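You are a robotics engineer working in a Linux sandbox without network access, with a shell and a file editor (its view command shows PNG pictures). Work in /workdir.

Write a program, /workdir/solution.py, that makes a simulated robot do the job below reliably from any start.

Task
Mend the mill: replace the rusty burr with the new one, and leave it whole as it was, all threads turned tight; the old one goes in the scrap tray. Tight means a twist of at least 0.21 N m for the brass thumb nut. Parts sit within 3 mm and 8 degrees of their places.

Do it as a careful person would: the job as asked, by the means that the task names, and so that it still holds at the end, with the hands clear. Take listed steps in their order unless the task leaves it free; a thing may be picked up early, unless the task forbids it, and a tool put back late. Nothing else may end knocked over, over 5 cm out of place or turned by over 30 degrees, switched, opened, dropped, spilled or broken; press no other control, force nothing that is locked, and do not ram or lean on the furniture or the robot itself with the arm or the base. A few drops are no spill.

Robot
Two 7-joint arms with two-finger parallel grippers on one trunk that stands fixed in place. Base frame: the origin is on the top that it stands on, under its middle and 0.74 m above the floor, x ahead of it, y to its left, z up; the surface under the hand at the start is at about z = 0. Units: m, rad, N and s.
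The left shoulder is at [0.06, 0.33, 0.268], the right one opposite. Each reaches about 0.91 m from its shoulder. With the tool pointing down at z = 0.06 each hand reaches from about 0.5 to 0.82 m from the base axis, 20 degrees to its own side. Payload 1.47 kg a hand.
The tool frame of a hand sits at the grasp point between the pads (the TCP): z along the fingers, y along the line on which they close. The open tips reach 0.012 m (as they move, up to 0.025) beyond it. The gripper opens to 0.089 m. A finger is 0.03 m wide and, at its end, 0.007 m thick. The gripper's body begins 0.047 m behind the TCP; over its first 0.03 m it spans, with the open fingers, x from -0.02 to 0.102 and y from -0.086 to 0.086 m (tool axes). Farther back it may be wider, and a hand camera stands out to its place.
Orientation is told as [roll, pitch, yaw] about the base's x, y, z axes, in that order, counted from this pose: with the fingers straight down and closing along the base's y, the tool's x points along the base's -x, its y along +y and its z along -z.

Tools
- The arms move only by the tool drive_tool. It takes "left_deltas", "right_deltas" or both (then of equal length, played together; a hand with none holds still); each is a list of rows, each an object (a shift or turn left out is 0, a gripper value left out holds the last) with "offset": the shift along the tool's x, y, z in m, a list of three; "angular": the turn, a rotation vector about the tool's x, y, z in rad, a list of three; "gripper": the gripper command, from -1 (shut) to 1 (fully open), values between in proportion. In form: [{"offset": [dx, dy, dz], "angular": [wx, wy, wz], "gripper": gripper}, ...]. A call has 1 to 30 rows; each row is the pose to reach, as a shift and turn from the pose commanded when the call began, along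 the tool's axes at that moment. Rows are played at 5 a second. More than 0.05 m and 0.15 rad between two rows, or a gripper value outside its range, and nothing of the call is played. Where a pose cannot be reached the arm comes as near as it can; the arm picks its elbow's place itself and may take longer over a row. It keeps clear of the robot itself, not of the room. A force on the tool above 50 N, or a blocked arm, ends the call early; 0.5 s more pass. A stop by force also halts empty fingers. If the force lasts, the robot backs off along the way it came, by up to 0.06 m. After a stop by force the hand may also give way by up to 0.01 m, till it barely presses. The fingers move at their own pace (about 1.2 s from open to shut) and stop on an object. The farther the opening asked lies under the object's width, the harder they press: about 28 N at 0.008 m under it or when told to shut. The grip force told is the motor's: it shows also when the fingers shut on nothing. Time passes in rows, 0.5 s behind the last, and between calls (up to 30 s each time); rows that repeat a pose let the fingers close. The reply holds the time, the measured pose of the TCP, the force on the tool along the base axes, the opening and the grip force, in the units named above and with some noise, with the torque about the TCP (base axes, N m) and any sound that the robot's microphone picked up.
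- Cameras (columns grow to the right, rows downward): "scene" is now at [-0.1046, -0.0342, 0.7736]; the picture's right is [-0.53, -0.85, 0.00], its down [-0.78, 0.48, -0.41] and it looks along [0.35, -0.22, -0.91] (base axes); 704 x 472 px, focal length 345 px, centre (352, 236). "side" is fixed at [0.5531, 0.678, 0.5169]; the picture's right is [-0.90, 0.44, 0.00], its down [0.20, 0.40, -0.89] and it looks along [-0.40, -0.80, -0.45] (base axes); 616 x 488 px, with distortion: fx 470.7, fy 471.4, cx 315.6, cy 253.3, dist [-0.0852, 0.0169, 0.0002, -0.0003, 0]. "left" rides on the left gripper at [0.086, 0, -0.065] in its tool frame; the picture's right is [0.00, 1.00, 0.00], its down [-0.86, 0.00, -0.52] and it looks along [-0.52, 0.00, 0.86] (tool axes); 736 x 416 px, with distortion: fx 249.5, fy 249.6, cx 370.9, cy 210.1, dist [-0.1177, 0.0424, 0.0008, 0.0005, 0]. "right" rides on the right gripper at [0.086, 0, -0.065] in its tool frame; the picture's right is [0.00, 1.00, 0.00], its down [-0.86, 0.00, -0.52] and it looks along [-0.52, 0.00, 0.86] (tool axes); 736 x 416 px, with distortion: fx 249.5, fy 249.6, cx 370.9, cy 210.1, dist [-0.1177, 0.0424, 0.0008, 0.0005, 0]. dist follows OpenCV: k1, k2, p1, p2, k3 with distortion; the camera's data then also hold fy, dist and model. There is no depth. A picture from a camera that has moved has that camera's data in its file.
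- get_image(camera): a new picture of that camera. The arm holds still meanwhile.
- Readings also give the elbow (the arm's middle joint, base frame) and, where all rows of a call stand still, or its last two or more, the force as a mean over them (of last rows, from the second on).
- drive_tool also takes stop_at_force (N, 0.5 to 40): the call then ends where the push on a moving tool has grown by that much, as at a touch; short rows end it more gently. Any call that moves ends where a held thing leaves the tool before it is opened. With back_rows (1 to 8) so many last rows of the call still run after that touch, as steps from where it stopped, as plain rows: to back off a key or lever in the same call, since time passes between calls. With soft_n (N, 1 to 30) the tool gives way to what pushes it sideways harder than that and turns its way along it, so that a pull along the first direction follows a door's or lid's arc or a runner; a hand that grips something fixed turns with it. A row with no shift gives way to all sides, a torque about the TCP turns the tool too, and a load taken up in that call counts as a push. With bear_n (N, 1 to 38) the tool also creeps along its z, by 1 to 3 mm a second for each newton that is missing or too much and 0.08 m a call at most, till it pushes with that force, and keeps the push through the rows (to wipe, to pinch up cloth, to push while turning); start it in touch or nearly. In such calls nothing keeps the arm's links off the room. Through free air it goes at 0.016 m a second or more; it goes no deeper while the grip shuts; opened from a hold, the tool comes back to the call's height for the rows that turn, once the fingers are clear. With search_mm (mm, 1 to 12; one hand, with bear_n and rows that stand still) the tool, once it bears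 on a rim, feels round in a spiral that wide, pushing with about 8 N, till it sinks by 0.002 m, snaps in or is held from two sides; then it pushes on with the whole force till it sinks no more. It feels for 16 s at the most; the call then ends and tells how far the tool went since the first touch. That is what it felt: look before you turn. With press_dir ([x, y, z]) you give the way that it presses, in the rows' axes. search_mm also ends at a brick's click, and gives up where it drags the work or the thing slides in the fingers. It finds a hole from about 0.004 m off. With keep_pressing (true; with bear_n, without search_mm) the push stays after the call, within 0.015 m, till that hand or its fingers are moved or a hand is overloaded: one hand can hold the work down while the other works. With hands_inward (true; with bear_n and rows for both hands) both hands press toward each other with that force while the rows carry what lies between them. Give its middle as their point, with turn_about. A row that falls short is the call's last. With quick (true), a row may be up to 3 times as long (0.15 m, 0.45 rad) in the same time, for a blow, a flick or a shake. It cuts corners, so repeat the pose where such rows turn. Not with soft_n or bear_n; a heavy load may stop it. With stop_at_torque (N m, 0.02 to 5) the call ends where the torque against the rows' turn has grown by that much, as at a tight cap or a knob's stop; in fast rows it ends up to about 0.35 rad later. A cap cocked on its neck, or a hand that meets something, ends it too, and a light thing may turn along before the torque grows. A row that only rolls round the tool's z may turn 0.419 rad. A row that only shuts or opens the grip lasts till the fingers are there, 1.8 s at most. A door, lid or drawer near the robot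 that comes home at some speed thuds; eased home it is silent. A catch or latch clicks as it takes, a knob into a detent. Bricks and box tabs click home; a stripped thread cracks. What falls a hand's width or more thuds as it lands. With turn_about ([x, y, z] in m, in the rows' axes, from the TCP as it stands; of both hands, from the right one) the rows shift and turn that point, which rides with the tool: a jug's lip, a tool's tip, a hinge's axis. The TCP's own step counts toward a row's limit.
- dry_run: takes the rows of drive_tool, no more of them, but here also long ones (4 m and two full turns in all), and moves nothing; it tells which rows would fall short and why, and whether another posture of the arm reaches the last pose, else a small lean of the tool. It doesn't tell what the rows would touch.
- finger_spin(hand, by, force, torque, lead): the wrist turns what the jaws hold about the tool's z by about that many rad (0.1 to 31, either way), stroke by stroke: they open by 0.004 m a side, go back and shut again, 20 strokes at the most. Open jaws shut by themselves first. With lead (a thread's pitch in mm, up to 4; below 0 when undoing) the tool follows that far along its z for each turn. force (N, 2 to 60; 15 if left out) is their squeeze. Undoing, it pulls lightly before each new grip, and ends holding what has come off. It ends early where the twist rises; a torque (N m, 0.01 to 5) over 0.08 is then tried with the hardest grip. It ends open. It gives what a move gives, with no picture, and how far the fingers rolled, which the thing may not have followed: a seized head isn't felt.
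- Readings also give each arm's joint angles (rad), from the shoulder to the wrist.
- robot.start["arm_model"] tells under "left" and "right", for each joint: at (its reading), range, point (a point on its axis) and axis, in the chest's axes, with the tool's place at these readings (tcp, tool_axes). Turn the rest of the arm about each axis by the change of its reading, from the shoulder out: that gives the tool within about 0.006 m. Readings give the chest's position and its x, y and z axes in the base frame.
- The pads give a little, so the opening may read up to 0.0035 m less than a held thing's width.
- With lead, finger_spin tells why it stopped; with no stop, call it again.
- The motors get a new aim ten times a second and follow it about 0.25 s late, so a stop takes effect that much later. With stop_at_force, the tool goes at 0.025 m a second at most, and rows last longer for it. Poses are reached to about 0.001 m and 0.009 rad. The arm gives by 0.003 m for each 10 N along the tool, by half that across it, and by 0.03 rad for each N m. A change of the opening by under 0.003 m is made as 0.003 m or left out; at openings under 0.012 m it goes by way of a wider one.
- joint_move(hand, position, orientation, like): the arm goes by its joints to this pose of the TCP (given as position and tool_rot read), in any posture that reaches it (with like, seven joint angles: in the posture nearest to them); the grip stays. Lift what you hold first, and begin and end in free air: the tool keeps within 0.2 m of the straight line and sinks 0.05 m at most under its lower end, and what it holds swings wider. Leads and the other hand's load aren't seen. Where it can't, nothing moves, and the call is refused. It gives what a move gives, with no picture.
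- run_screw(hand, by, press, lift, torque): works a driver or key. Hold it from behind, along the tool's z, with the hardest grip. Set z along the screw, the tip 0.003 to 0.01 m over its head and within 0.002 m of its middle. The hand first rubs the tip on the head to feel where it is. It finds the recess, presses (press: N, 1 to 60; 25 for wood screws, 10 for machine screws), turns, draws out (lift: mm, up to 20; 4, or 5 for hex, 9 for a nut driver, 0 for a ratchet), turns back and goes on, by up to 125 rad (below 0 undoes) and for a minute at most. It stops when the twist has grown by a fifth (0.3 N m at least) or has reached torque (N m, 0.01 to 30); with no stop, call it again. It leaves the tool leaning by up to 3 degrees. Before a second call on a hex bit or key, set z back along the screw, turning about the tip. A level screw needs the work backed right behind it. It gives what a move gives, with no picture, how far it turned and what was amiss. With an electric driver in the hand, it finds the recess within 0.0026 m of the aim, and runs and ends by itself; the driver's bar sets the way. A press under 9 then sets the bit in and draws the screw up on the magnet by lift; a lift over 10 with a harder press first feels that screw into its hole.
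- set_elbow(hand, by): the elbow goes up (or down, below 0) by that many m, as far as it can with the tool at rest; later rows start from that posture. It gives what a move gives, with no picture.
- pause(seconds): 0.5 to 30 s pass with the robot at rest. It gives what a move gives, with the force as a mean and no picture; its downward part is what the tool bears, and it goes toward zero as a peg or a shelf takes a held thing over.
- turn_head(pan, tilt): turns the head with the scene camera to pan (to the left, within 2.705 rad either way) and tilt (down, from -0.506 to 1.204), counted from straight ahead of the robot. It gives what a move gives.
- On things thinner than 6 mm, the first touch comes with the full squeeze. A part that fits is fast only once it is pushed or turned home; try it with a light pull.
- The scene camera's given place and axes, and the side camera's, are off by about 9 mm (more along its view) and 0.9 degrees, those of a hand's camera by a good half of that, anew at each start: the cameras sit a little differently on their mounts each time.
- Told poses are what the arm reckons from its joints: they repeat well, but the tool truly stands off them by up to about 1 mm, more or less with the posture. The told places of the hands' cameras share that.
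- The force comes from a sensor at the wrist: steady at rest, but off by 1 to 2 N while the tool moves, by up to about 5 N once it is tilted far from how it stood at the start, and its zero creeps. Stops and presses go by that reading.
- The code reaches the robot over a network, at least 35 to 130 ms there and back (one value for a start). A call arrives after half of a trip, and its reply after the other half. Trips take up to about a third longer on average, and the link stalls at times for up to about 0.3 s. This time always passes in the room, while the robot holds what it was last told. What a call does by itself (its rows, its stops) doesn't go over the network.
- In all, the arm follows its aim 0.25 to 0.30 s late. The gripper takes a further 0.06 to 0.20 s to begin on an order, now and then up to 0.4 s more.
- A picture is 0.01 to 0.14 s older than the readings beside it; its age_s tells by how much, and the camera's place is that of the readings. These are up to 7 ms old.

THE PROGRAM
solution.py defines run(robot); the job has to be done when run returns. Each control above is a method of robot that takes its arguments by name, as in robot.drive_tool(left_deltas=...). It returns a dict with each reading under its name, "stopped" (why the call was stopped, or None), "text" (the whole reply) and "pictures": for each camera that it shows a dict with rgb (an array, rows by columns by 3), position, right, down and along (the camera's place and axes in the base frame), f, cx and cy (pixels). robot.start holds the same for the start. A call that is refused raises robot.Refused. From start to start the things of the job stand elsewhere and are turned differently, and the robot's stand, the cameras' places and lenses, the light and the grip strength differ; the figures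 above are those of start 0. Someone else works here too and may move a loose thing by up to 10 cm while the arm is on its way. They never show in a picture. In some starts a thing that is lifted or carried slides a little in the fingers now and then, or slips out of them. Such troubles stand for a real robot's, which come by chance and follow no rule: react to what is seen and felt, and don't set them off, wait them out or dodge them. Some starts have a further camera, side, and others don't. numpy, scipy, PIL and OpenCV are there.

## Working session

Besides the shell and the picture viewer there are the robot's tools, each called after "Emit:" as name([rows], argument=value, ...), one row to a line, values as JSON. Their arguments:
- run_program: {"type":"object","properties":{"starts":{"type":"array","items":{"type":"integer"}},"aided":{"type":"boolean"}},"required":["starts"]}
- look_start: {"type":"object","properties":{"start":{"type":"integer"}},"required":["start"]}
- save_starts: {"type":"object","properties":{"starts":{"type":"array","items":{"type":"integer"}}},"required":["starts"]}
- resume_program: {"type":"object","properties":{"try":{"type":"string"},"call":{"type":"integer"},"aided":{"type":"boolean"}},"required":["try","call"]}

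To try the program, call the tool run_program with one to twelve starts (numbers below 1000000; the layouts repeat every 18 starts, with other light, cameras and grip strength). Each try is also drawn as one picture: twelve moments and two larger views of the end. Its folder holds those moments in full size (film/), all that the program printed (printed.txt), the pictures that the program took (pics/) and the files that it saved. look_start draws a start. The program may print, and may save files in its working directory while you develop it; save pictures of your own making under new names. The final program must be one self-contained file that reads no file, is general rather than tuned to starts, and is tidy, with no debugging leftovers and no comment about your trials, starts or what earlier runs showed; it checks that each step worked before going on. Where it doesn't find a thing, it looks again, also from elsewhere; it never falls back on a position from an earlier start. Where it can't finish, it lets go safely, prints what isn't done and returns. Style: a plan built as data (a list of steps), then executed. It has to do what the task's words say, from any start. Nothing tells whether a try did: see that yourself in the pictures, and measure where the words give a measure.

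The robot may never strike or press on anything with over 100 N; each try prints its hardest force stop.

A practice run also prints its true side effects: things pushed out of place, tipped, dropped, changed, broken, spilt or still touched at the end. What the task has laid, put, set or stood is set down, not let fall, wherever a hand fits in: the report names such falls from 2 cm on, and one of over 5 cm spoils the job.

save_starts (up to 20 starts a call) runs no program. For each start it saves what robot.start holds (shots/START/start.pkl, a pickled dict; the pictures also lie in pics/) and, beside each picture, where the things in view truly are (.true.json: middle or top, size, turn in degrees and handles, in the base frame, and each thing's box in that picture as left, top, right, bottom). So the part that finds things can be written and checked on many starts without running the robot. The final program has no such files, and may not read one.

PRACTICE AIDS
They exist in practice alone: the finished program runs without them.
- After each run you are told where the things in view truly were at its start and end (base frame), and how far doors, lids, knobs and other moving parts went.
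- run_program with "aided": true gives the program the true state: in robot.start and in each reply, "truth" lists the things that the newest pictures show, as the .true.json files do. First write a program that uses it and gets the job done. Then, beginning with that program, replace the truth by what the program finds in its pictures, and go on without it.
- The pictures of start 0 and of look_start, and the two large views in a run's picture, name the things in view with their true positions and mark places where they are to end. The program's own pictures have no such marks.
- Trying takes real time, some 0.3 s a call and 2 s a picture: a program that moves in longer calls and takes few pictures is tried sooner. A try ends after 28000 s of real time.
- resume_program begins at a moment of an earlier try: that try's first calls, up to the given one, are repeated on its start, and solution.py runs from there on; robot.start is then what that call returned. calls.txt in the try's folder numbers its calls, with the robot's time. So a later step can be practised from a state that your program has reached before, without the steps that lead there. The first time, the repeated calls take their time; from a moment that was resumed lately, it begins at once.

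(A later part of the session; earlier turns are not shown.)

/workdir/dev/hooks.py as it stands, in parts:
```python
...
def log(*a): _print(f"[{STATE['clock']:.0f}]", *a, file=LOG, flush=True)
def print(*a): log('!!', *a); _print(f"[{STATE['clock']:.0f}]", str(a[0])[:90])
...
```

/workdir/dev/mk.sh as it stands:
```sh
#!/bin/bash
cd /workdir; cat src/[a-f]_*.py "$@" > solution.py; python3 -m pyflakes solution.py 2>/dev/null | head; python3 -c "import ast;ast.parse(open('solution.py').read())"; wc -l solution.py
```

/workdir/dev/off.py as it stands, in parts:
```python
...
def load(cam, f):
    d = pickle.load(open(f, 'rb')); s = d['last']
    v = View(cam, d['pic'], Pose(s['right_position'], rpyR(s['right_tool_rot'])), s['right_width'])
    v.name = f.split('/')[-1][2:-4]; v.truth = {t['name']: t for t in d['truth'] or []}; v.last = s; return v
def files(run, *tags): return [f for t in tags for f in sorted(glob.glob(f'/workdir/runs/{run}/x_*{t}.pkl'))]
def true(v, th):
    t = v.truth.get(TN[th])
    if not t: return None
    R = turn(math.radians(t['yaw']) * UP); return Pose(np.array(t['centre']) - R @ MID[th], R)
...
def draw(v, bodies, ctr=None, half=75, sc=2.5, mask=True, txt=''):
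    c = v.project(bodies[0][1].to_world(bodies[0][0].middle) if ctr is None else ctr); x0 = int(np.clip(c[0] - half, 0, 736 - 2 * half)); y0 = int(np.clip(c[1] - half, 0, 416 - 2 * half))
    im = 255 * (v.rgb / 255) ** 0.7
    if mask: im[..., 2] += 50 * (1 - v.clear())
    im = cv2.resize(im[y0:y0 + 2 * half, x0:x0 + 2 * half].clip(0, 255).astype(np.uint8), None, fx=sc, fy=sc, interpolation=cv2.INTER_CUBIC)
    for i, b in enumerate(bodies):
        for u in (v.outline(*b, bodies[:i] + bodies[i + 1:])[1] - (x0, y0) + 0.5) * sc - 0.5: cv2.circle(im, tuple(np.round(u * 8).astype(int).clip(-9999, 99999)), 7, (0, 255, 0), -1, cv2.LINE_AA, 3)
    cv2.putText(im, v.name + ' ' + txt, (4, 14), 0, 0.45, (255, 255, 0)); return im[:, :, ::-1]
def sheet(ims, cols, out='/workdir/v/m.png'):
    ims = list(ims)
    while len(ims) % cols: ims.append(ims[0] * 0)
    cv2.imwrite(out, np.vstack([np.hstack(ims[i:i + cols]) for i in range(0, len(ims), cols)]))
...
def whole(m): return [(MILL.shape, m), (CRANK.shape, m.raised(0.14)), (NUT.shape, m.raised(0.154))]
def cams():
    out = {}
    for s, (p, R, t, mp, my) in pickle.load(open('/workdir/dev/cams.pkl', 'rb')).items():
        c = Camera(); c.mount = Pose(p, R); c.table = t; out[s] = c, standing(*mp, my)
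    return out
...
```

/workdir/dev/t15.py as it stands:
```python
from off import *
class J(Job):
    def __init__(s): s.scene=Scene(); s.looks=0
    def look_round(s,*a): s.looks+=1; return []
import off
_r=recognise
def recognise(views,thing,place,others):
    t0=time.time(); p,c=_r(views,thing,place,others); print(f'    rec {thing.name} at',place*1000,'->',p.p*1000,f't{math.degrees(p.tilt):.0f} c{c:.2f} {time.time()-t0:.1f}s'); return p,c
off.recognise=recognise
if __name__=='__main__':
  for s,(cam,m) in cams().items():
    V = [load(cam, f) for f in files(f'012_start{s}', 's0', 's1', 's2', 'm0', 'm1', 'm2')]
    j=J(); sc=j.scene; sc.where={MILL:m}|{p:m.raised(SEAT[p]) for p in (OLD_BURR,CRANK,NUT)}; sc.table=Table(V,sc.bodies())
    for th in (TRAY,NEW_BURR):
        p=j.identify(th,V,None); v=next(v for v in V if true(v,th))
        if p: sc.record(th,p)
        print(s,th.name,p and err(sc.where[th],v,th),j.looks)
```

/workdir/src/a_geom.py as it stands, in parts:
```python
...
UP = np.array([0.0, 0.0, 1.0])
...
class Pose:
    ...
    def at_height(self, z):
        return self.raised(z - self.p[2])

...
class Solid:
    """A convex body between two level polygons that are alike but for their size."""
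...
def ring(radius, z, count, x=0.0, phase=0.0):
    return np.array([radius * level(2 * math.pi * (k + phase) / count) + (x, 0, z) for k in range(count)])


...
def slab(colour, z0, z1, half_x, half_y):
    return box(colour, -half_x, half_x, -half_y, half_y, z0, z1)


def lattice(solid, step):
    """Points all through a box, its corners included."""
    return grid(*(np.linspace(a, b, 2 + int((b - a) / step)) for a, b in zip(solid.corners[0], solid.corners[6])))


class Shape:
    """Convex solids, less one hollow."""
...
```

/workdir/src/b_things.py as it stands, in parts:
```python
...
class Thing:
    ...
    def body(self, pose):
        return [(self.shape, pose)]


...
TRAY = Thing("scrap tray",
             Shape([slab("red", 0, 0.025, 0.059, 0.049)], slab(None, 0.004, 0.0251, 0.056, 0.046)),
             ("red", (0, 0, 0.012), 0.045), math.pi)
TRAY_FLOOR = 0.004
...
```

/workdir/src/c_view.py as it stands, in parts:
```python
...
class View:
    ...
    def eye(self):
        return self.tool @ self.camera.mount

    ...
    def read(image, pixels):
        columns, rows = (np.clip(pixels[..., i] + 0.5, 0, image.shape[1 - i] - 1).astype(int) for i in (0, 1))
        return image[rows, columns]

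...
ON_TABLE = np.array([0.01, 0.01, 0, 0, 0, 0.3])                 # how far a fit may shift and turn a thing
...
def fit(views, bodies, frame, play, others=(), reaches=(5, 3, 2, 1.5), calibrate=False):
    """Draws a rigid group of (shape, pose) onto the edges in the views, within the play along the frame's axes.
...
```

```bash
cd /workdir/dev; export OMP_NUM_THREADS=1; cat > t16.py <<'EOF'
from off import *
C=cams(); ims=[]
for s in (0,8,12,16):
    cam,m=C[s]
    V = [load(cam, f) for f in files(f'012_start{s}', 's0', 's1', 's2', 'm0', 'm1', 'm2')]
    p=next(true(v,TRAY) for v in V if true(v,TRAY))
    V=sorted(V,key=lambda v:np.linalg.norm(v.eye.p-p.p))[:2]
    for v in V: ims.append(draw(v,TRAY.body(p),half=60,sc=3.2,mask=False))
    print(V[0].truth.get('scrap tray'))
sheet(ims,4)
EOF
python3 t16.py
```

```text
{'name': 'scrap tray', 'centre': [0.24, -0.49, 0.013], 'size': [0.12, 0.1, 0.025], 'yaw': -90.0, 'tilt': 0, 'foot_top_z': [0.0, 0.025]}
{'name': 'scrap tray', 'centre': [0.24, -0.39, 0.013], 'size': [0.12, 0.1, 0.025], 'yaw': -90.0, 'tilt': 0, 'foot_top_z': [0.0, 0.025]}
{'name': 'scrap tray', 'centre': [0.34, -0.14, 0.013], 'size': [0.12, 0.1, 0.025], 'yaw': -90.0, 'tilt': 0, 'foot_top_z': [0.0, 0.025]}
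{'name': 'scrap tray', 'centre': [0.29, -0.44, 0.013], 'size': [0.12, 0.1, 0.025], 'yaw': -90.0, 'tilt': 0, 'foot_top_z': [0.0, 0.025]}
```

View /workdir/v/m.png

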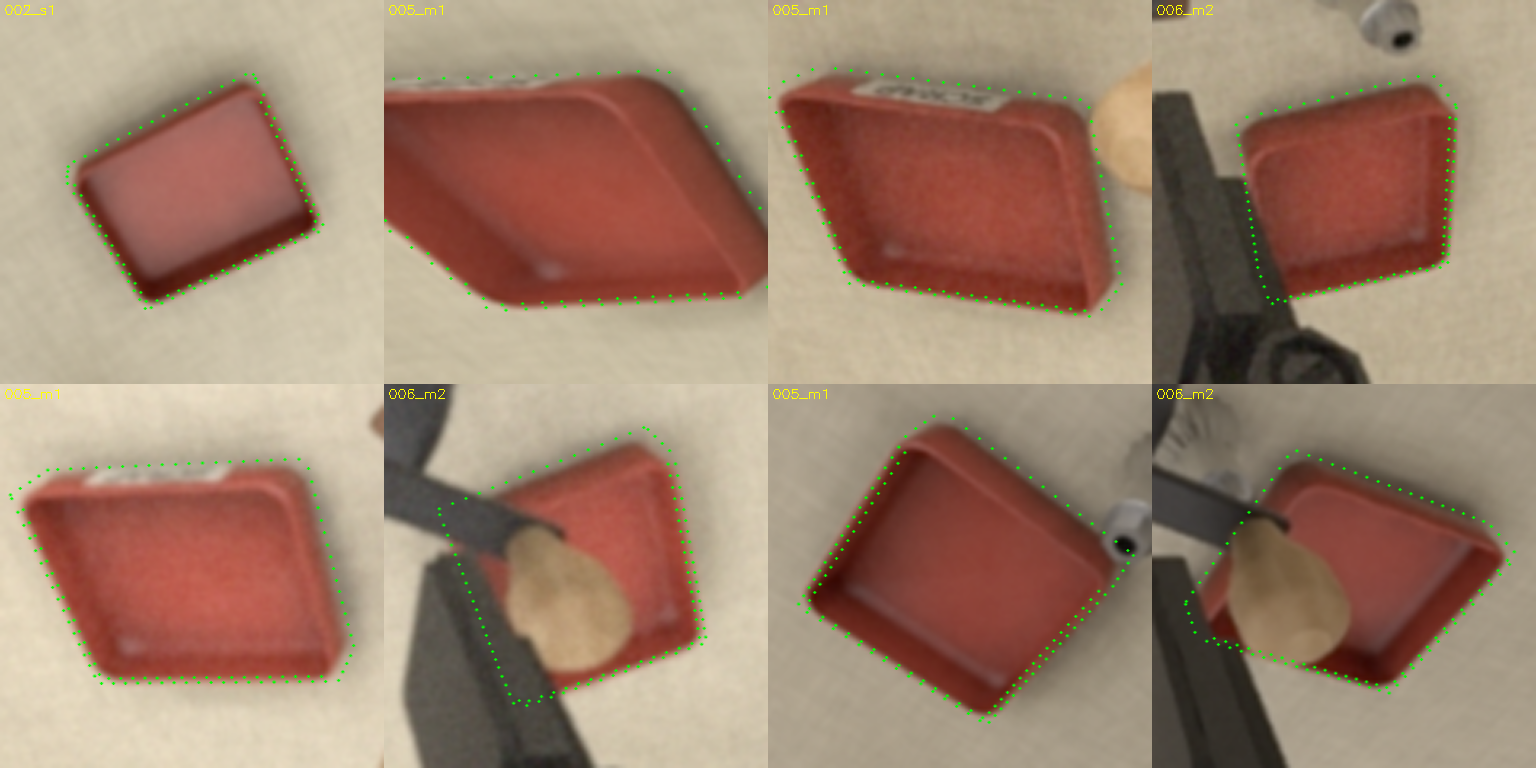

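```bash
cd /workdir/dev; export OMP_NUM_THREADS=1; cat > t17.py <<'EOF'
from off import *
C=cams(); D=[]
for s in (0,1,3,8,12,13,16):
    cam,m=C[s]
    V = [load(cam, f) for f in files(f'012_start{s}', 's0', 's1', 's2', 'm0', 'm1')]
    p=next(true(v,TRAY) for v in V if true(v,TRAY)).at_height(0)
    D.append((sorted(V,key=lambda v:np.linalg.norm(v.eye.p-p.p))[:3],p,whole(m)))
def rr(hx,hy,r,z):
    R=ring(r,z,12,phase=0.5); return R+np.sign(R)*(hx-r,hy-r,0)
def mk(a,b,r,h,w): return Shape([Solid('red',rr(0.06-a,0.05-a,r,0),rr(0.06-b,0.05-b,r,h),True)],Solid(None,rr(0.06-a-w,0.05-a-w,r,0.004),rr(0.06-b-w,0.05-b-w,r,h+0.0001),True))
def q(x): 
    sh=mk(*x); return np.mean([fit(V,[(sh,p)],p,ON_TABLE,o,reaches=(3,2,1.5))[1] for V,p,o in D])
x=np.array([0.003,0.002,0.01,0.025,0.001]); best=q(x); print(best)
for st in (1,1,0.5):
  for i,d in enumerate((0.001,0.001,0.003,0.001,0.001)):
    for sg in (1,-1):
        while True:
            y=x.copy(); y[i]+=sg*d*st
            if y[4]<0.0004: break
            v=q(y)
            if v>best: best,x=v,y
            else: break
  print(x*1000,best)
EOF
python3 t17.py
```

```text
0.7017785053911884
[ 2.  1. 10. 25.  1.] 0.7879342273625687
[ 3.  1. 10. 25.  1.] 0.7917496041317672
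[ 2.5  1.  10.  24.5  0.5] 0.8299952831135429
```

```bash
cd /workdir; python3 - <<'EOF'
p='src/a_geom.py'; s=open(p).read()
s=s.replace('''def lattice(solid, step):''','''def basin(colour, z0, z1, half_x, half_y, flare=0.0015, radius=0.01):
    """A slab with round corners that narrows toward its foot."""
    corner = ring(radius, 0, 12, phase=0.5)
    return Solid(colour, *(corner + np.sign(corner) * (half_x - inset, half_y - inset, 0) + z * UP
                           for z, inset in ((z0, radius + flare), (z1, radius))), smooth=True)


def lattice(solid, step):''')
open(p,'w').write(s)
p='src/b_things.py'; s=open(p).read()
s=s.replace('''Shape([slab("red", 0, 0.025, 0.059, 0.049)], slab(None, 0.004, 0.0251, 0.056, 0.046)),
             ("red", (0, 0, 0.012), 0.045), math.pi)''','''Shape([basin("red", 0, 0.0248, 0.059, 0.049)], basin(None, 0.004, 0.0249, 0.0583, 0.0483)),
             ("red", (0, 0, 0.012), 0.075), math.pi)''')
open(p,'w').write(s)
EOF
cd dev; export OMP_NUM_THREADS=1; python3 t15.py | grep  "tray"
```

```text
    rec scrap tray at [ 240. -480.   12.] -> [ 240.  -489.9    0. ] t0 c0.73 0.5s
0 scrap tray [ 0.   0.1 -0.5 -0.2  0. ] 0
    rec scrap tray at [ 340. -235.   12.] -> [ 341.2 -240.5    0. ] t0 c0.72 0.5s
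1 scrap tray [ 1.2 -0.5 -0.5 -0.3  0. ] 0
    rec scrap tray at [ 345. -485.   12.] -> [ 339.9 -491.3    0. ] t0 c0.74 0.5s
2 scrap tray [-0.1 -1.3 -0.5  0.   0. ] 0
    rec scrap tray at [ 340. -175.   12.] -> [ 336.1 -175.8    0. ] t0 c0.72 0.4s
3 scrap tray [ 0.1  0.2 -0.5 -0.5  0. ] 0
    rec scrap tray at [ 295. -540.   12.] -> [ 289.6 -540.4    0. ] t0 c0.73 0.4s
5 scrap tray [-0.4 -0.4 -0.5 -0.   0. ] 0
    rec scrap tray at [ 240. -380.   12.] -> [ 240.8 -390.3    0. ] t0 c0.67 0.6s
8 scrap tray [ 0.8 -0.3 -0.5 -0.3  0. ] 0
    rec scrap tray at [ 330. -445.   12.] -> [ 330.2 -442.4    0. ] t0 c0.62 0.6s
9 scrap tray [ 0.2 -0.4 -0.5 -0.3  0. ] 0
    rec scrap tray at [ 395. -260.   12.] -> [ 395.5 -268.8    0. ] t0 c0.70 0.6s
10 scrap tray [-0.5 -0.8 -0.5 -0.3  0. ] 0
    rec scrap tray at [ 340. -135.   12.] -> [ 340.1 -140.1    0. ] t0 c0.72 0.5s
12 scrap tray [ 0.1 -0.1 -0.5 -0.3  0. ] 0
    rec scrap tray at [ 245. -480.   12.] -> [ 240.3 -489.8    0. ] t0 c0.71 0.4s
13 scrap tray [ 0.3  0.2 -0.5 -0.1  0. ] 0
    rec scrap tray at [ 290. -195.   12.] -> [ 290.1 -190.2    0. ] t0 c0.75 0.5s
15 scrap tray [ 0.1 -0.2 -0.5 -0.2  0. ] 0
    rec scrap tray at [ 295. -445.   12.] -> [ 289.3 -439.1    0. ] t0 c0.66 0.6s
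16 scrap tray [-0.7  0.9 -0.5  0.3  0. ] 0
```

```bash
cd /workdir; dev/mk.sh dev/hooks.py; cat > dev/sum.sh <<'EOF'
#!/bin/bash
# short summary of a run batch
for d in /workdir/runs/$1_start*; do echo "#### $d"; grep -E '^\[[0-9]+\] (!!|Traceback)|Error|recognise' $d/log.txt | cut -c1-170; done
EOF
chmod +x dev/sum.sh; free -m
```

```text
1577 solution.py
               total        used        free      shared  buff/cache   available
Mem:            3984         339        3487          13         383        3645
Swap:              0           0           0
```

Emit:
run_program(starts=[0,1,3,15,4,11,14,17], aided=true)

```text
start 0: the program ran to its end; ended at 482 s after 266 calls; force stops 0; side effects: none; picture: runs/014_start0/film.png
truly, at the start (base frame, m): coffee mill middle [0.198, -0.071, 0.083], turned -47.0 degrees; new burr middle [0.274, -0.233, 0.029], turned -103.0 degrees; mill crank middle [0.225, -0.099, 0.161], turned -47.0 degrees; brass thumb nut middle [0.198, -0.071, 0.162], turned -47.0 degrees; rusty burr middle [0.198, -0.071, 0.123], turned -47.0 degrees; scrap top [0.24, -0.49, 0.004], turned -90.0 degrees; leaflet middle [0.533, 0.096, 0.133], turned -97.0 degrees; scrap tray middle [0.24, -0.49, 0.013], turned -90.0 degrees
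truly, at the end (base frame, m): coffee mill middle [0.198, -0.071, 0.083], turned -46.0 degrees; new burr middle [0.198, -0.072, 0.123], turned -43.0 degrees; mill crank middle [0.225, -0.099, 0.161], turned -45.0 degrees; brass thumb nut middle [0.198, -0.071, 0.162], turned -48.0 degrees; rusty burr middle [0.242, -0.488, 0.033], turned -154.0 degrees; scrap top [0.24, -0.49, 0.004], turned -90.0 degrees
[482] The mill is mended.
t=482 pics=34 cpu=24

start 1: the program ran to its end; ended at 526 s after 289 calls; force stops 0; side effects: none; picture: runs/014_start1/film.png
truly, at the start (base frame, m): coffee mill middle [0.293, 0.072, 0.083], turned -88.0 degrees; new burr middle [0.421, -0.06, 0.029], turned 48.0 degrees; mill crank middle [0.294, 0.033, 0.161], turned -88.0 degrees; brass thumb nut middle [0.293, 0.072, 0.162], turned -88.0 degrees; rusty burr middle [0.293, 0.072, 0.123], turned -88.0 degrees; scrap top [0.34, -0.24, 0.004], turned -90.0 degrees; scrap tray middle [0.34, -0.24, 0.013], turned -90.0 degrees; leaflet middle [0.525, 0.313, 0.133], turned -92.0 degrees
truly, at the end (base frame, m): coffee mill middle [0.293, 0.072, 0.083], turned -88.0 degrees; new burr middle [0.293, 0.072, 0.123], turned 94.0 degrees; mill crank middle [0.294, 0.033, 0.161], turned -88.0 degrees; brass thumb nut middle [0.293, 0.072, 0.162], turned -109.0 degrees; rusty burr middle [0.341, -0.24, 0.033], turned -112.0 degrees; scrap top [0.34, -0.24, 0.004], turned -90.0 degrees; leaflet middle [0.525, 0.313, 0.133], turned -92.0 degrees
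[294] setback: the part slipped in the fingers
[526] The mill is mended.
t=526 pics=39 cpu=32

start 3: the program ran to its end; ended at 816 s after 524 calls; force stops 0; side effects: none; picture: runs/014_start3/film.png
truly, at the start (base frame, m): coffee mill middle [0.188, 0.016, 0.083], turned -92.0 degrees; new burr middle [0.308, -0.008, 0.029], turned 117.0 degrees; mill crank middle [0.187, -0.023, 0.161], turned -92.0 degrees; brass thumb nut middle [0.188, 0.016, 0.162], turned -92.0 degrees; rusty burr middle [0.188, 0.016, 0.123], turned -92.0 degrees; scrap top [0.336, -0.176, 0.004], turned -146.0 degrees; scrap tray middle [0.336, -0.176, 0.013], turned -146.0 degrees
truly, at the end (base frame, m): coffee mill middle [0.187, 0.016, 0.083], turned -91.0 degrees; new burr middle [0.187, 0.017, 0.123], turned -150.0 degrees; mill crank middle [0.188, -0.024, 0.158], turned -90.0 degrees; brass thumb nut middle [0.807, -0.593, 0.013], turned -29.0 degrees; rusty burr middle [0.336, -0.174, 0.033], turned -127.0 degrees; scrap top [0.336, -0.176, 0.004], turned -146.0 degrees; scrap tray middle [0.336, -0.176, 0.013], turned -146.0 degrees; leaflet middle [0.546, 0.463, 0.133], turned -88.0 degrees
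[329] setback: the part slipped in the fingers
[375] setback: the part slipped in the fingers
[463] setback: the part slipped in the fingers
[511] setback: the thumb nut is not to be seen
[564] setback: the thumb nut is not to be seen
[615] setback: the thumb nut is not to be seen
[664] setback: the thumb nut is not to be seen
[710] setback: the thumb nut is not to be seen
[758] setback: the thumb nut is not to be seen
[808] setback: the thumb nut is not to be seen
[816] Not done: start the thumb nut on its thread; screw the thumb nut tight; check that the mil
t=816 pics=125 cpu=98

start 15: the program ran to its end; ended at 500 s after 255 calls; force stops 0; side effects: none; picture: runs/014_start15/film.png
truly, at the start (base frame, m): coffee mill middle [0.229, 0.06, 0.083], turned -105.0 degrees; new burr middle [0.394, 0.186, 0.029], turned -110.0 degrees; mill crank middle [0.219, 0.023, 0.161], turned -105.0 degrees; brass thumb nut middle [0.229, 0.06, 0.162], turned -105.0 degrees; rusty burr middle [0.229, 0.06, 0.123], turned -105.0 degrees; scrap top [0.29, -0.19, 0.004], turned -90.0 degrees; scrap tray middle [0.29, -0.19, 0.013], turned -90.0 degrees
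truly, at the end (base frame, m): coffee mill middle [0.23, 0.059, 0.083], turned -106.0 degrees; new burr middle [0.23, 0.06, 0.123], turned -102.0 degrees; mill crank middle [0.221, 0.022, 0.161], turned -104.0 degrees; brass thumb nut middle [0.23, 0.059, 0.162], turned -115.0 degrees; rusty burr middle [0.291, -0.19, 0.033], turned -126.0 degrees; scrap top [0.29, -0.19, 0.004], turned -90.0 degrees; leaflet middle [0.46, 0.543, 0.133], turned -107.0 degrees
[500] The mill is mended.
t=500 pics=34 cpu=24

start 4: the program ran to its end; ended at 537 s after 301 calls; force stops 0; side effects: none; picture: runs/014_start4/film.png
truly, at the start (base frame, m): coffee mill middle [0.135, -0.149, 0.083], turned -41.0 degrees; new burr middle [0.364, -0.373, 0.029], turned 16.0 degrees; mill crank middle [0.165, -0.174, 0.161], turned -41.0 degrees; brass thumb nut middle [0.135, -0.149, 0.162], turned -41.0 degrees; rusty burr middle [0.135, -0.149, 0.123], turned -41.0 degrees; scrap top [0.309, -0.474, 0.004], turned 175.0 degrees; scrap tray middle [0.309, -0.474, 0.013], turned 175.0 degrees; leaflet middle [0.531, 0.166, 0.133], turned -99.0 degrees
truly, at the end (base frame, m): coffee mill middle [0.135, -0.15, 0.083], turned -40.0 degrees; new burr middle [0.135, -0.149, 0.123], turned 140.0 degrees; mill crank middle [0.164, -0.175, 0.161], turned -42.0 degrees; brass thumb nut middle [0.135, -0.15, 0.162], turned 3.0 degrees; rusty burr middle [0.311, -0.473, 0.033], turned -137.0 degrees; scrap top [0.309, -0.474, 0.004], turned 175.0 degrees
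[339] setback: the thumb nut is not where it was
[536] The mill is mended.
t=536 pics=39 cpu=29

start 11: the program ran to its end; ended at 525 s after 286 calls; force stops 0; side effects: none; picture: runs/014_start11/film.png
truly, at the start (base frame, m): coffee mill middle [0.217, 0.079, 0.083], turned -68.0 degrees; new burr middle [0.141, -0.188, 0.029], turned -163.0 degrees; mill crank middle [0.232, 0.043, 0.161], turned -68.0 degrees; brass thumb nut middle [0.217, 0.079, 0.162], turned -68.0 degrees; rusty burr middle [0.217, 0.079, 0.123], turned -68.0 degrees; scrap top [0.352, -0.096, 0.004], turned 99.0 degrees; scrap tray middle [0.352, -0.096, 0.013], turned 99.0 degrees; leaflet middle [0.565, 0.382, 0.133], turned -104.0 degrees
truly, at the end (base frame, m): coffee mill middle [0.215, 0.08, 0.083], turned -67.0 degrees; new burr middle [0.215, 0.08, 0.123], turned -126.0 degrees; mill crank middle [0.23, 0.045, 0.161], turned -68.0 degrees; brass thumb nut middle [0.215, 0.08, 0.162], turned -92.0 degrees; rusty burr middle [0.353, -0.097, 0.033], turned -96.0 degrees; scrap top [0.352, -0.096, 0.004], turned 99.0 degrees; scrap tray middle [0.352, -0.096, 0.013], turned 99.0 degrees
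[525] The mill is mended.
t=525 pics=38 cpu=25

start 14: the program ran to its end; ended at 538 s after 297 calls; force stops 0; side effects: none; picture: runs/014_start14/film.png
truly, at the start (base frame, m): coffee mill middle [0.213, -0.078, 0.083], turned -72.0 degrees; new burr middle [0.086, -0.193, 0.029], turned 90.0 degrees; mill crank middle [0.225, -0.115, 0.161], turned -72.0 degrees; brass thumb nut middle [0.213, -0.078, 0.162], turned -72.0 degrees; rusty burr middle [0.213, -0.078, 0.123], turned -72.0 degrees; scrap top [0.262, -0.276, 0.004], turned 92.0 degrees; leaflet middle [0.487, 0.189, 0.133], turned -102.0 degrees
truly, at the end (base frame, m): coffee mill middle [0.213, -0.079, 0.083], turned -72.0 degrees; new burr middle [0.213, -0.078, 0.123], turned 49.0 degrees; mill crank middle [0.224, -0.115, 0.161], turned -73.0 degrees; brass thumb nut middle [0.213, -0.079, 0.162], turned -64.0 degrees; rusty burr middle [0.258, -0.277, 0.033], turned -122.0 degrees; scrap top [0.262, -0.276, 0.004], turned 92.0 degrees; scrap tray middle [0.262, -0.276, 0.013], turned 92.0 degrees
[538] The mill is mended.
t=538 pics=38 cpu=27

start 17: the program ran to its end; ended at 533 s after 283 calls; force stops 0; side effects: none; picture: runs/014_start17/film.png
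truly, at the start (base frame, m): coffee mill middle [0.22, 0.079, 0.083], turned -45.0 degrees; new burr middle [0.413, 0.054, 0.029], turned -11.0 degrees; mill crank middle [0.248, 0.052, 0.161], turned -45.0 degrees; brass thumb nut middle [0.22, 0.079, 0.162], turned -45.0 degrees; rusty burr middle [0.22, 0.079, 0.123], turned -45.0 degrees; scrap top [0.34, -0.14, 0.004], turned -90.0 degrees; scrap tray middle [0.34, -0.14, 0.013], turned -90.0 degrees; leaflet middle [0.507, 0.467, 0.133], turned -107.0 degrees
truly, at the end (base frame, m): coffee mill middle [0.22, 0.08, 0.083], turned -45.0 degrees; new burr middle [0.22, 0.08, 0.123], turned 15.0 degrees; mill crank middle [0.248, 0.053, 0.161], turned -43.0 degrees; brass thumb nut middle [0.22, 0.08, 0.162], turned -80.0 degrees; rusty burr middle [0.341, -0.141, 0.033], turned -73.0 degrees; scrap top [0.34, -0.14, 0.004], turned -90.0 degrees; leaflet middle [0.507, 0.467, 0.133], turned -107.0 degrees; scrap tray middle [0.34, -0.14, 0.013], turned -90.0 degrees
[293] setback: the crank is not where it was
[533] The mill is mended.
t=533 pics=39 cpu=33
```

```bash
cd /workdir; ls runs | tail -12; dev/sum.sh 014 | cut -c1-150 | head -120
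```

```text
013_start0
013_start15
013_start3
013_start9
014_start0
014_start1
014_start11
014_start14
014_start15
014_start17
014_start3
014_start4
#### /workdir/runs/014_start0
[34]     recognise scrap tray (241,-490,0) y90 t0 credit 0.70 0.5s
[34]     recognise new burr (275,-232,1) y19 t0 err(0.6,1.1,0.2,1.6,0.2) credit 0.66 2.2s
[482] !! The mill is mended.
#### /workdir/runs/014_start1
[32]     recognise scrap tray (340,-240,0) y89 t0 err(0.4,-0.2,-0.5,-0.6,0.0) credit 0.75 0.5s
[32]     recognise new burr (421,-61,0) y-11 t1 err(-0.2,-0.3,-0.4,0.7,0.7) credit 0.71 2.1s
[294] !! setback: the part slipped in the fingers
[306]     recognise crank (530,-133,0) y-78 t0 err(-0.5,0.3,0.6,-0.6,0.5) credit 0.77 6.1s
[526] !! The mill is mended.
#### /workdir/runs/014_start11
[36]     recognise scrap tray (352,-96,0) y99 t0 err(0.2,0.5,-0.5,0.2,0.0) credit 0.71 0.5s
[36]     recognise new burr (142,-188,0) y18 t0 err(0.7,0.7,-0.3,1.3,0.5) credit 0.68 1.9s
[525] !! The mill is mended.
#### /workdir/runs/014_start14
[34]     recognise scrap tray (262,-276,0) y92 t0 err(0.4,0.3,-0.5,-0.3,0.0) credit 0.65 0.6s
[34]     recognise new burr (87,-192,1) y29 t0 err(0.7,1.0,0.0,-0.7,0.3) credit 0.73 2.8s
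[538] !! The mill is mended.
#### /workdir/runs/014_start15
[33]     recognise scrap tray (290,-190,0) y90 t0 err(0.3,-0.4,-0.5,-0.4,0.0) credit 0.75 0.5s
[33]     recognise new burr (394,186,-1) y11 t0 err(-0.1,0.1,-1.6,0.5,0.3) credit 0.57 2.4s
[500] !! The mill is mended.
#### /workdir/runs/014_start17
[33]     recognise scrap tray (340,-141,0) y90 t0 err(0.4,-0.5,-0.5,-0.3,0.0) credit 0.74 0.5s
[33]     recognise new burr (413,54,-0) y49 t0 err(-0.0,-0.4,-0.9,-0.4,0.3) credit 0.66 2.6s
[293] !! setback: the crank is not where it was
[304]     recognise crank (515,-283,-0) y-84 t0 err(-0.0,0.3,-0.0,-0.6,0.1) credit 0.75 5.7s
[533] !! The mill is mended.
#### /workdir/runs/014_start3
[33]     recognise scrap tray (336,-176,0) y34 t0 err(0.3,0.3,-0.5,-0.4,0.0) credit 0.74 0.5s
[33]     recognise new burr (308,-8,0) y-2 t0 err(-0.0,-0.1,-0.5,1.5,0.2) credit 0.64 2.1s
[329] !! setback: the part slipped in the fingers
[343]     recognise thumb nut (530,13,18) y5 t178 credit 0.67 1.8s
[357]     recognise thumb nut (531,13,17) y-116 t178 credit 0.65 2.4s
[375] !! setback: the part slipped in the fingers
[388]     recognise thumb nut (531,13,18) y-123 t178 credit 0.65 1.8s
[401]     recognise thumb nut (532,13,18) y-117 t179 credit 0.65 2.4s
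[463] !! setback: the part slipped in the fingers
[511] !! setback: the thumb nut is not to be seen
[564] !! setback: the thumb nut is not to be seen
[615] !! setback: the thumb nut is not to be seen
[664] !! setback: the thumb nut is not to be seen
[710] !! setback: the thumb nut is not to be seen
[758] !! setback: the thumb nut is not to be seen
[808] !! setback: the thumb nut is not to be seen
[816] !! Not done: start the thumb nut on its thread; screw the thumb nut tight; check that the mill is whole; take the hand away
#### /workdir/runs/014_start4
[37]     recognise scrap tray (310,-474,0) y175 t0 err(0.5,-0.5,-0.5,-0.1,0.0) credit 0.74 0.6s
[37]     recognise new burr (364,-373,0) y17 t0 err(0.0,-0.4,-0.4,1.2,0.1) credit 0.77 2.0s
[339] !! setback: the thumb nut is not where it was
[351]     recognise thumb nut (290,-721,-0) y6 t1 err(-0.1,-0.4,-0.7,0.0,0.5) credit 0.83 1.8s
[536] !! The mill is mended.
```

```bash
cd /workdir; awk '/== seat_crank/{f=1} f' runs/014_start3/log.txt | head -150 | cut -c1-175
```

```text
[276] == seat_crank
[278]   #160 set_jaws/1 p(188.8,16.3,200.0) tw0.38 ln(0.01,0.00) F(0.2,-0.4,0.2) Tz0.01 w50.8 q3=0.3 
[279]   #161 glide/1 p(188.7,15.7,219.9) tw0.38 ln(0.01,-0.00) F(0.1,0.0,0.3) Tz0.01 w50.8 q3=0.3 
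[282]   #162 glide/11 p(404.4,-311.7,219.6) tw1.37 ln(0.00,-0.01) F(-0.4,0.1,-0.3) Tz0.0 w50.8 q3=-0.4 
[283]   #163 glide/2 p(404.4,-310.8,145.8) tw1.36 ln(0.00,-0.00) F(0.0,0.2,-0.3) Tz0.01 w50.8 q3=-0.4 
[283]   #164 pic 24 confirm
[283]     track crank (405,-311,0) y-99 t0 err(-0.3,0.6,0.0,0.2,0.0) credit 0.76 0.2s
[287]   #165 touch/17 p(404.3,-310.5,66.0) tw1.36 ln(0.00,-0.00) F(0.0,0.2,0.0) Tz0.0 w50.8 q3=-0.4 
[287]   #166 pic 25 confirm
[287]     track crank (405,-311,0) y-99 t0 err(0.1,0.7,0.0,0.2,0.0) credit 0.67 0.2s
[290]   #167 touch/9 p(404.9,-310.5,26.3) tw1.36 ln(0.00,-0.01) F(0.0,0.0,0.3) Tz0.02 w50.8 q3=-0.4 
[292]   #168 set_jaws/1 p(404.7,-310.6,26.2) tw1.36 ln(0.00,-0.01) F(0.0,0.0,0.2) Tz0.03 w33.3 q3=-0.4 
[294]   #169 touch/8 p(404.9,-311.3,66.0) tw1.36 ln(0.00,-0.01) F(0.1,0.0,-1.1) Tz0.01 w33.3 q3=-0.4 
[296]   #170 glide/5 p(404.3,-310.5,240.2) tw1.36 ln(0.00,-0.01) F(0.2,-0.2,-1.2) Tz0.0 w33.3 q3=-0.4 
[300]   #171 glide/11 p(187.0,15.9,239.4) tw0.22 ln(-0.01,-0.01) F(0.2,-0.2,-0.8) Tz0.01 w33.3 q3=0.3 
[300]   #172 glide/1 p(187.3,14.8,202.2) tw0.22 ln(-0.01,-0.01) F(-0.5,-0.5,-1.2) Tz0.01 w33.3 q3=0.3 
[300]   #173 pic 26 hover
[300]     track crank (188,16,177) y-98 t2 err(0.5,1.3,-1.0,0.5,2.4) credit 0.45 0.2s
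[300]     track crank (187,14,175) y-98 t0 err(0.3,-0.0,-1.0,0.4,0.2) credit 0.44 0.1s
[300]     track mill (187,16,0) y-91 t0 err(0.3,-0.0,0.0,0.1,0.0) credit 0.76 0.1s
[302]   #174 glide/1 p(188.1,17.2,203.5) tw0.22 ln(-0.01,-0.01) F(-0.2,-0.3,-0.9) Tz0.02 w33.3 q3=0.3 
[306]   #175 touch/15 p(188.4,16.8,166.2) tw0.22 ln(-0.01,-0.01) F(0.0,-0.8,1.1) Tz0.01 w33.3 q3=0.4 S 15: the force on the tool changed by as much as was asked;
[309]   #176 seat_crank/11 p(187.6,17.2,166.1) tw0.35 ln(-0.00,-0.01) F(0.4,-1.1,0.7) Tz0.01 w33.3 q3=0.4 
[310]   #177 set_jaws/1 p(187.6,17.3,166.1) tw0.35 ln(-0.00,-0.01) F(0.0,0.1,0.2) Tz0.01 w50.8 q3=0.4 
[312]   #178 release/7 p(186.6,16.3,285.8) tw0.35 ln(-0.00,-0.01) F(0.1,0.0,-0.2) Tz0.01 w50.8 q3=0.3 
[312]   #179 pic 27 confirm
[312]     track mill (187,16,0) y-91 t0 err(0.2,-0.1,-0.0,0.1,0.0) credit 0.71 0.2s
[312]     track crank (187,17,141) y-90 t6 err(-0.2,0.7,-0.5,0.1,0.0) credit 0.66 0.1s
[312] == start_nut
[314]   #181 set_jaws/1 p(186.6,16.6,285.6) tw0.35 ln(-0.00,-0.01) F(-0.2,0.0,-0.2) Tz0.01 w47.6 q3=0.3 
[318]   #182 glide/11 p(479.7,-10.0,147.3) tw-0.09 ln(0.00,0.00) F(-0.6,-0.3,0.0) Tz0.0 w47.6 q3=0.1 
[318]   #183 pic 28 confirm
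[318]     track thumb nut (481,-10,0) y114 t0 err(-0.2,-0.2,-0.5,0.0,0.0) credit 0.76 0.1s
[323]   #184 touch/17 p(479.6,-11.1,66.5) tw-0.09 ln(0.00,0.00) F(0.1,-0.3,0.4) Tz0.01 w47.6 q3=0.1 
[323]   #185 pic 29 confirm
[323]     track thumb nut (481,-10,0) y110 t0 err(0.0,-0.2,-0.5,0.0,0.0) credit 0.85 0.1s
[326]   #186 touch/9 p(480.1,-10.7,26.7) tw-0.09 ln(0.00,0.00) F(-0.5,-0.6,0.2) Tz0.01 w47.6 q3=0.1 
[327]   #187 set_jaws/1 p(480.0,-10.6,27.0) tw-0.09 ln(0.00,0.00) F(-0.5,-0.5,0.5) Tz0.02 w29.0 q3=0.1 
[329]   #188 touch/8 p(480.6,-10.1,66.2) tw-0.09 ln(0.00,0.00) F(-0.2,0.1,0.3) Tz0.01 w0.0 q3=0.1 S 8: the held thing left the tool; the commanded pose is now
[329] !! setback: the part slipped in the fingers
[330]   #189 set_jaws/1 p(480.6,-10.0,66.1) tw-0.09 ln(0.00,0.00) F(0.0,0.1,0.3) Tz0.01 w0.0 q3=0.1 
[332]   #190 set_jaws/1 p(480.6,-10.1,66.0) tw-0.09 ln(0.00,0.00) F(0.0,0.0,0.3) Tz0.01 w49.7 q3=0.1 
[333]   #192 glide/1 p(480.3,-11.0,99.2) tw-0.09 ln(0.00,0.00) F(0.2,-0.3,0.2) Tz0.03 w49.7 q3=0.1 
[336]   #193 glide/12 p(480.3,-10.1,220.3) tw-1.60 ln(-0.00,-0.00) F(-0.3,-0.2,0.4) Tz0.01 w49.7 q3=0.0 
[336]   #194 pic 30 views_from
[340]   #196 glide/13 p(480.2,-10.0,220.2) tw-0.00 ln(-0.00,-0.00) F(-0.2,0.6,0.0) Tz0.03 w49.7 q3=0.1 
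[340]   #197 pic 31 views_from
[343]   #199 glide/13 p(481.0,-10.5,220.0) tw1.61 ln(0.00,0.00) F(-0.2,-0.1,0.0) Tz0.01 w49.7 q3=0.2 
[343]   #200 pic 32 views_from
[343]     recognise thumb nut (530,13,18) y5 t178 credit 0.67 1.8s
[350]   #202 glide/4 p(530.9,11.8,117.0) tw1.60 ln(0.00,0.01) F(-0.3,0.0,-0.5) Tz0.01 w49.7 q3=0.2 
[350]   #203 pic 33 views_from
[353]   #205 glide/13 p(530.4,12.8,117.7) tw-0.00 ln(0.00,0.00) F(0.2,0.0,0.1) Tz0.01 w49.7 q3=-0.0 
[353]   #206 pic 34 views_from
[357]   #208 glide/13 p(530.1,12.0,117.4) tw-1.60 ln(0.00,0.00) F(0.1,0.2,0.9) Tz0.01 w49.7 q3=-0.3 
[357]   #209 pic 35 views_from
[357]     recognise thumb nut (531,13,17) y-116 t178 credit 0.65 2.4s
[363]   #211 set_jaws/1 p(530.4,12.0,117.5) tw-1.60 ln(0.00,0.00) F(0.3,0.1,0.8) Tz0.01 w46.9 q3=-0.2 
[364]   #212 glide/4 p(542.3,2.8,147.4) tw-1.32 ln(0.15,0.04) F(0.0,0.2,-0.3) Tz0.01 w46.9 q3=-0.2 
[364]   #213 pic 36 confirm
[364]     track thumb nut (531,13,17) y-116 t178 credit 0.76 0.1s
[368]   #214 touch/17 p(533.2,9.9,68.8) tw-1.34 ln(0.15,0.04) F(0.1,-0.2,-0.6) Tz0.01 w46.9 q3=-0.2 
[368]   #215 pic 37 confirm
[368]     track thumb nut (530,13,17) y-111 t178 credit 0.60 0.1s
[371]   #216 touch/9 p(533.7,9.8,29.1) tw-1.26 ln(0.15,0.05) F(0.1,-0.1,-0.5) Tz0.02 w46.9 q3=-0.1 
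[372]   #217 set_jaws/1 p(533.5,10.2,29.0) tw-1.26 ln(0.14,0.05) F(0.0,-0.3,-0.4) Tz0.0 w29.7 q3=-0.1 
[375]   #218 touch/8 p(533.5,9.9,69.3) tw-1.26 ln(0.15,0.05) F(-0.2,-0.2,0.0) Tz0.0 w0.0 q3=-0.1 S 8: the held thing left the tool; the commanded pose is now
[375] !! setback: the part slipped in the fingers
[376]   #219 set_jaws/1 p(533.5,9.7,69.2) tw-1.26 ln(0.15,0.05) F(-0.4,0.0,-0.2) Tz0.01 w0.0 q3=-0.1 
[377]   #220 set_jaws/1 p(533.4,9.8,69.2) tw-1.26 ln(0.15,0.05) F(-0.4,0.1,-0.4) Tz0.01 w50.0 q3=-0.1 
[379]   #222 glide/1 p(533.5,9.1,98.8) tw-1.25 ln(0.15,0.05) F(0.3,0.1,-0.2) Tz0.03 w50.0 q3=-0.1 
[381]   #223 glide/6 p(533.7,9.0,218.9) tw-1.60 ln(0.00,0.00) F(0.0,0.0,0.3) Tz0.01 w50.0 q3=-0.2 
[381]   #224 pic 38 views_from
[384]   #226 glide/13 p(534.0,9.4,219.8) tw0.00 ln(-0.00,0.00) F(0.1,0.0,-0.3) Tz0.01 w50.0 q3=-0.1 
[384]   #227 pic 39 views_from
[388]   #229 glide/13 p(533.3,9.7,219.3) tw1.60 ln(-0.00,0.00) F(0.1,0.4,0.6) Tz0.01 w50.0 q3=0.0 
[388]   #230 pic 40 views_from
[388]     recognise thumb nut (531,13,18) y-123 t178 credit 0.65 1.8s
[394]   #232 glide/3 p(531.4,13.6,117.3) tw1.60 ln(0.00,0.00) F(-0.3,0.1,0.2) Tz0.02 w50.0 q3=0.0 
[394]   #233 pic 41 views_from
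[398]   #235 glide/13 p(531.2,13.3,117.0) tw0.00 ln(-0.00,-0.00) F(0.0,-0.1,-0.4) Tz0.01 w50.0 q3=-0.2 
[398]   #236 pic 42 views_from
[401]   #238 glide/13 p(531.6,13.1,116.9) tw-1.60 ln(0.00,0.00) F(0.1,0.1,0.4) Tz0.01 w50.0 q3=-0.4 
[401]   #239 pic 43 views_from
[401]     recognise thumb nut (532,13,18) y-117 t179 credit 0.65 2.4s
[407]   #241 set_jaws/1 p(531.2,13.2,116.8) tw-1.60 ln(0.00,0.00) F(0.2,0.1,0.4) Tz0.01 w47.3 q3=-0.4 
[410]   #242 glide/10 p(523.2,-25.5,141.6) tw-2.37 ln(0.32,-0.32) F(-0.3,-0.2,-0.1) Tz-0.01 w47.3 q3=-0.4 
[410]   #243 pic 44 confirm
[410]     track thumb nut (531,14,18) y-121 t179 credit 0.71 0.1s
[414]   #244 touch/17 p(530.2,8.8,69.8) tw-2.47 ln(0.28,-0.35) F(0.3,0.3,0.1) Tz0.02 w47.3 q3=-0.3 
[414]   #245 pic 45 confirm
[414]     track thumb nut (531,13,18) y-126 t179 credit 0.62 0.1s
[417]   #246 touch/9 p(529.2,8.5,29.4) tw-2.56 ln(0.25,-0.38) F(-0.2,0.3,0.3) Tz-0.01 w47.3 q3=-0.3 
[419]   #247 set_jaws/1 p(529.7,8.9,29.5) tw-2.56 ln(0.24,-0.37) F(-0.4,0.6,0.1) Tz-0.02 w30.1 q3=-0.3 
[421]   #248 touch/8 p(529.9,8.1,69.9) tw-2.56 ln(0.24,-0.37) F(-0.2,0.3,-0.8) Tz-0.02 w30.1 q3=-0.4 
[423]   #249 glide/2 p(518.0,-23.7,142.4) tw-2.52 ln(0.26,-0.36) F(-0.2,0.1,-0.6) Tz-0.01 w30.1 q3=-0.5 
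[423]   #250 pic 46 set_down
[423]     track thumb nut (520,-18,130) y-126 t178 err(0.2,0.0,-0.3,0.0,-1.8) credit 0.64 0.1s
[428]   #252 glide/21 p(443.3,25.5,99.6) tw-1.66 ln(-1.15,0.11) F(0.2,0.4,3.2) Tz-0.01 w30.1 q3=-0.6 
[430]   #253 glide/1 p(442.9,24.9,96.9) tw-1.66 ln(-1.15,0.11) F(0.2,0.5,3.5) Tz-0.02 w30.1 q3=-0.6 
[431]   #254 glide/3 p(487.3,-33.2,54.4) tw-1.52 ln(-1.16,-0.05) F(0.0,0.6,3.1) Tz-0.02 w30.1 q3=-0.6 
[434]   #255 touch/15 p(487.4,-33.1,24.2) tw-1.52 ln(-1.16,-0.05) F(0.6,0.4,3.9) Tz-0.03 w30.1 q3=-0.6 S 12: the force on the tool changed by as much as was asked;
[436]   #256 set_jaws/1 p(487.4,-33.1,24.1) tw-1.52 ln(-1.16,-0.05) F(0.2,0.6,4.1) Tz-0.03 w47.9 q3=-0.6 
[438]   #257 release/8 p(442.9,25.2,96.5) tw-1.67 ln(-1.15,0.11) F(0.6,0.3,3.8) Tz-0.06 w47.9 q3=-0.6 
[438]   #258 pic 47 confirm
[438]     track thumb nut (492,-43,19) y-151 t90 err(-2.0,2.9,3.8,0.0,-0.1) credit 0.69 0.1s
[439]   #259 glide/1 p(443.1,24.7,99.6) tw-1.66 ln(-1.15,0.11) F(0.1,0.7,3.7) Tz-0.03 w47.9 q3=-0.6 
[444]   #260 glide/22 p(368.8,-43.3,330.6) tw-0.00 ln(0.00,0.00) F(0.1,0.1,0.2) Tz0.01 w47.9 q3=-0.6 
[446]   #261 straighten/0 p(367.9,-43.9,329.7) tw-0.00 ln(0.00,0.00) F(-0.2,0.4,0.0) Tz0.01 w47.9 q3=-0.0 
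[447]   #263 set_jaws/1 p(367.9,-44.0,329.9) tw-0.00 ln(-0.00,-0.00) F(-0.2,0.4,0.1) Tz0.02 w47.9 q3=-0.0 
[451]   #264 glide/19 p(518.4,-88.9,145.1) tw-1.54 ln(0.45,0.01) F(0.1,-0.1,-0.8) Tz0.0 w47.9 q3=-0.2 
[451]   #265 pic 48 confirm
[451]     track thumb nut (496,-47,19) y-151 t90 err(1.7,-1.2,3.8,0.0,-0.1) credit 0.72 0.1s
[455]   #266 touch/16 p(503.8,-62.6,73.0) tw-1.60 ln(0.45,-0.02) F(-0.5,-0.1,-0.7) Tz-0.01 w47.9 q3=-0.1 
[455]   #267 pic 49 confirm
[455]     track thumb nut (495,-48,19) y-152 t90 err(1.5,-2.9,3.8,0.0,-0.1) credit 0.45 0.1s
[458]   #268 touch/9 p(504.4,-64.3,33.1) tw-1.62 ln(0.45,-0.02) F(-0.3,-0.1,-1.1) Tz-0.02 w47.9 q3=-0.1 
[460]   #269 set_jaws/1 p(504.0,-63.9,33.3) tw-1.62 ln(0.45,-0.02) F(-0.6,0.3,-1.5) Tz-0.02 w30.1 q3=-0.1 
[462]   #270 touch/8 p(503.7,-64.4,73.0) tw-1.62 ln(0.45,-0.02) F(0.1,-0.2,-2.1) Tz0.02 w30.1 q3=-0.1 
[463]   #271 glide/3 p(520.4,-95.9,145.4) tw-1.55 ln(0.45,0.01) F(-0.5,-0.1,-1.0) Tz-0.03 w0.0 q3=-0.2 S 3: the held thing left the tool; the commanded pose is now
[463] !! setback: the part slipped in the fingers
[464]   #272 set_jaws/1 p(520.4,-95.8,145.3) tw-1.55 ln(0.45,0.01) F(-0.5,-0.1,-1.0) Tz-0.03 w0.0 q3=-0.2 
[466]   #273 set_jaws/1 p(520.4,-95.8,145.2) tw-1.55 ln(0.45,0.01) F(-0.4,0.1,-0.8) Tz-0.02 w50.4 q3=-0.2 
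[467]   #275 glide/4 p(520.6,-96.3,220.0) tw-1.60 ln(-0.00,-0.00) F(0.2,0.0,0.3) Tz0.0 w50.4 q3=-0.2 
[467]   #276 pic 50 views_from
[471]   #278 glide/13 p(520.3,-96.2,219.6) tw-0.00 ln(-0.00,0.00) F(0.0,0.2,0.0) Tz0.01 w50.4 q3=-0.1 
[471]   #279 pic 51 views_from
[475]   #281 glide/13 p(521.2,-95.5,220.3) tw1.60 ln(-0.00,-0.00) F(0.2,0.3,0.3) Tz0.02 w50.4 q3=0.0 
[475]   #282 pic 52 views_from
[480]   #284 glide/12 p(187.3,16.5,300.3) tw1.60 ln(-0.00,0.00) F(-0.1,0.1,0.3) Tz0.01 w50.4 q3=0.3 
[480]   #285 pic 53 views_from
[484]   #287 glide/13 p(187.7,16.3,299.9) tw-0.00 ln(0.00,-0.00) F(0.2,0.2,-0.1) Tz0.01 w50.4 q3=0.5 
[484]   #288 pic 54 views_from
[487]   #290 glide/13 p(187.1,16.5,300.1) tw-1.60 ln(0.00,-0.00) F(0.3,0.0,0.3) Tz0.01 w50.4 q3=0.8 
[487]   #291 pic 55 views_from
[492]   #293 glide/10 p(399.4,-250.5,380.4) tw-0.20 ln(0.00,-0.00) F(0.4,0.3,0.6) Tz0.02 w50.4 q3=0.1 
[492]   #294 pic 56 views_from
[496]   #296 glide/7 p(360.2,-499.5,379.1) tw-0.00 ln(0.00,0.00) F(0.0,0.3,0.6) Tz0.01 w50.4 q3=-0.2 
[496]   #297 pic 57 views_from
[501]   #299 glide/18 p(360.4,50.6,380.2) tw-0.60 ln(-0.00,0.00) F(-0.2,0.0,0.3) Tz0.02 w50.4 q3=0.5 
[501]   #300 pic 58 views_from
[507]   #302 glide/15 p(250.7,159.9,380.6) tw1.00 ln(0.00,0.00) F(0.0,0.4,0.4) Tz0.02 w50.4 q3=0.7 
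[507]   #303 pic 59 views_from
[511]   #305 glide/13 p(520.4,-199.3,379.9) tw2.39 ln(0.00,-0.00) F(0.1,0.3,0.9) Tz0.03 w50.4 q3=0.3 
[511]   #306 pic 60 views_from
[511]   #307 dry right hand would fall short: row 13, 14, 15, 16, 17, 18, 19, 20 (row 13: joint 7 at its end (1 is at the shoulder); short by 0.006 m and 1.902 rad; another po
[511]   #308 dry right hand would fall short: row 13, 14, 15, 16, 17, 18 (row 13: the arm would meet the robot's body; short by 0.008 m and 1.833 rad; another posture of the a
[511] !! setback: the thumb nut is not to be seen
[514]   #309 set_jaws/1 p(520.4,-199.2,379.8) tw2.39 ln(0.00,-0.00) F(-0.1,0.3,0.6) Tz0.02 w68.3 q3=0.3 
[517]   #311 glide/6 p(520.6,-95.9,220.1) tw1.60 ln(0.00,-0.00) F(-0.3,0.6,0.2) Tz0.0 w68.3 q3=0.4 
```

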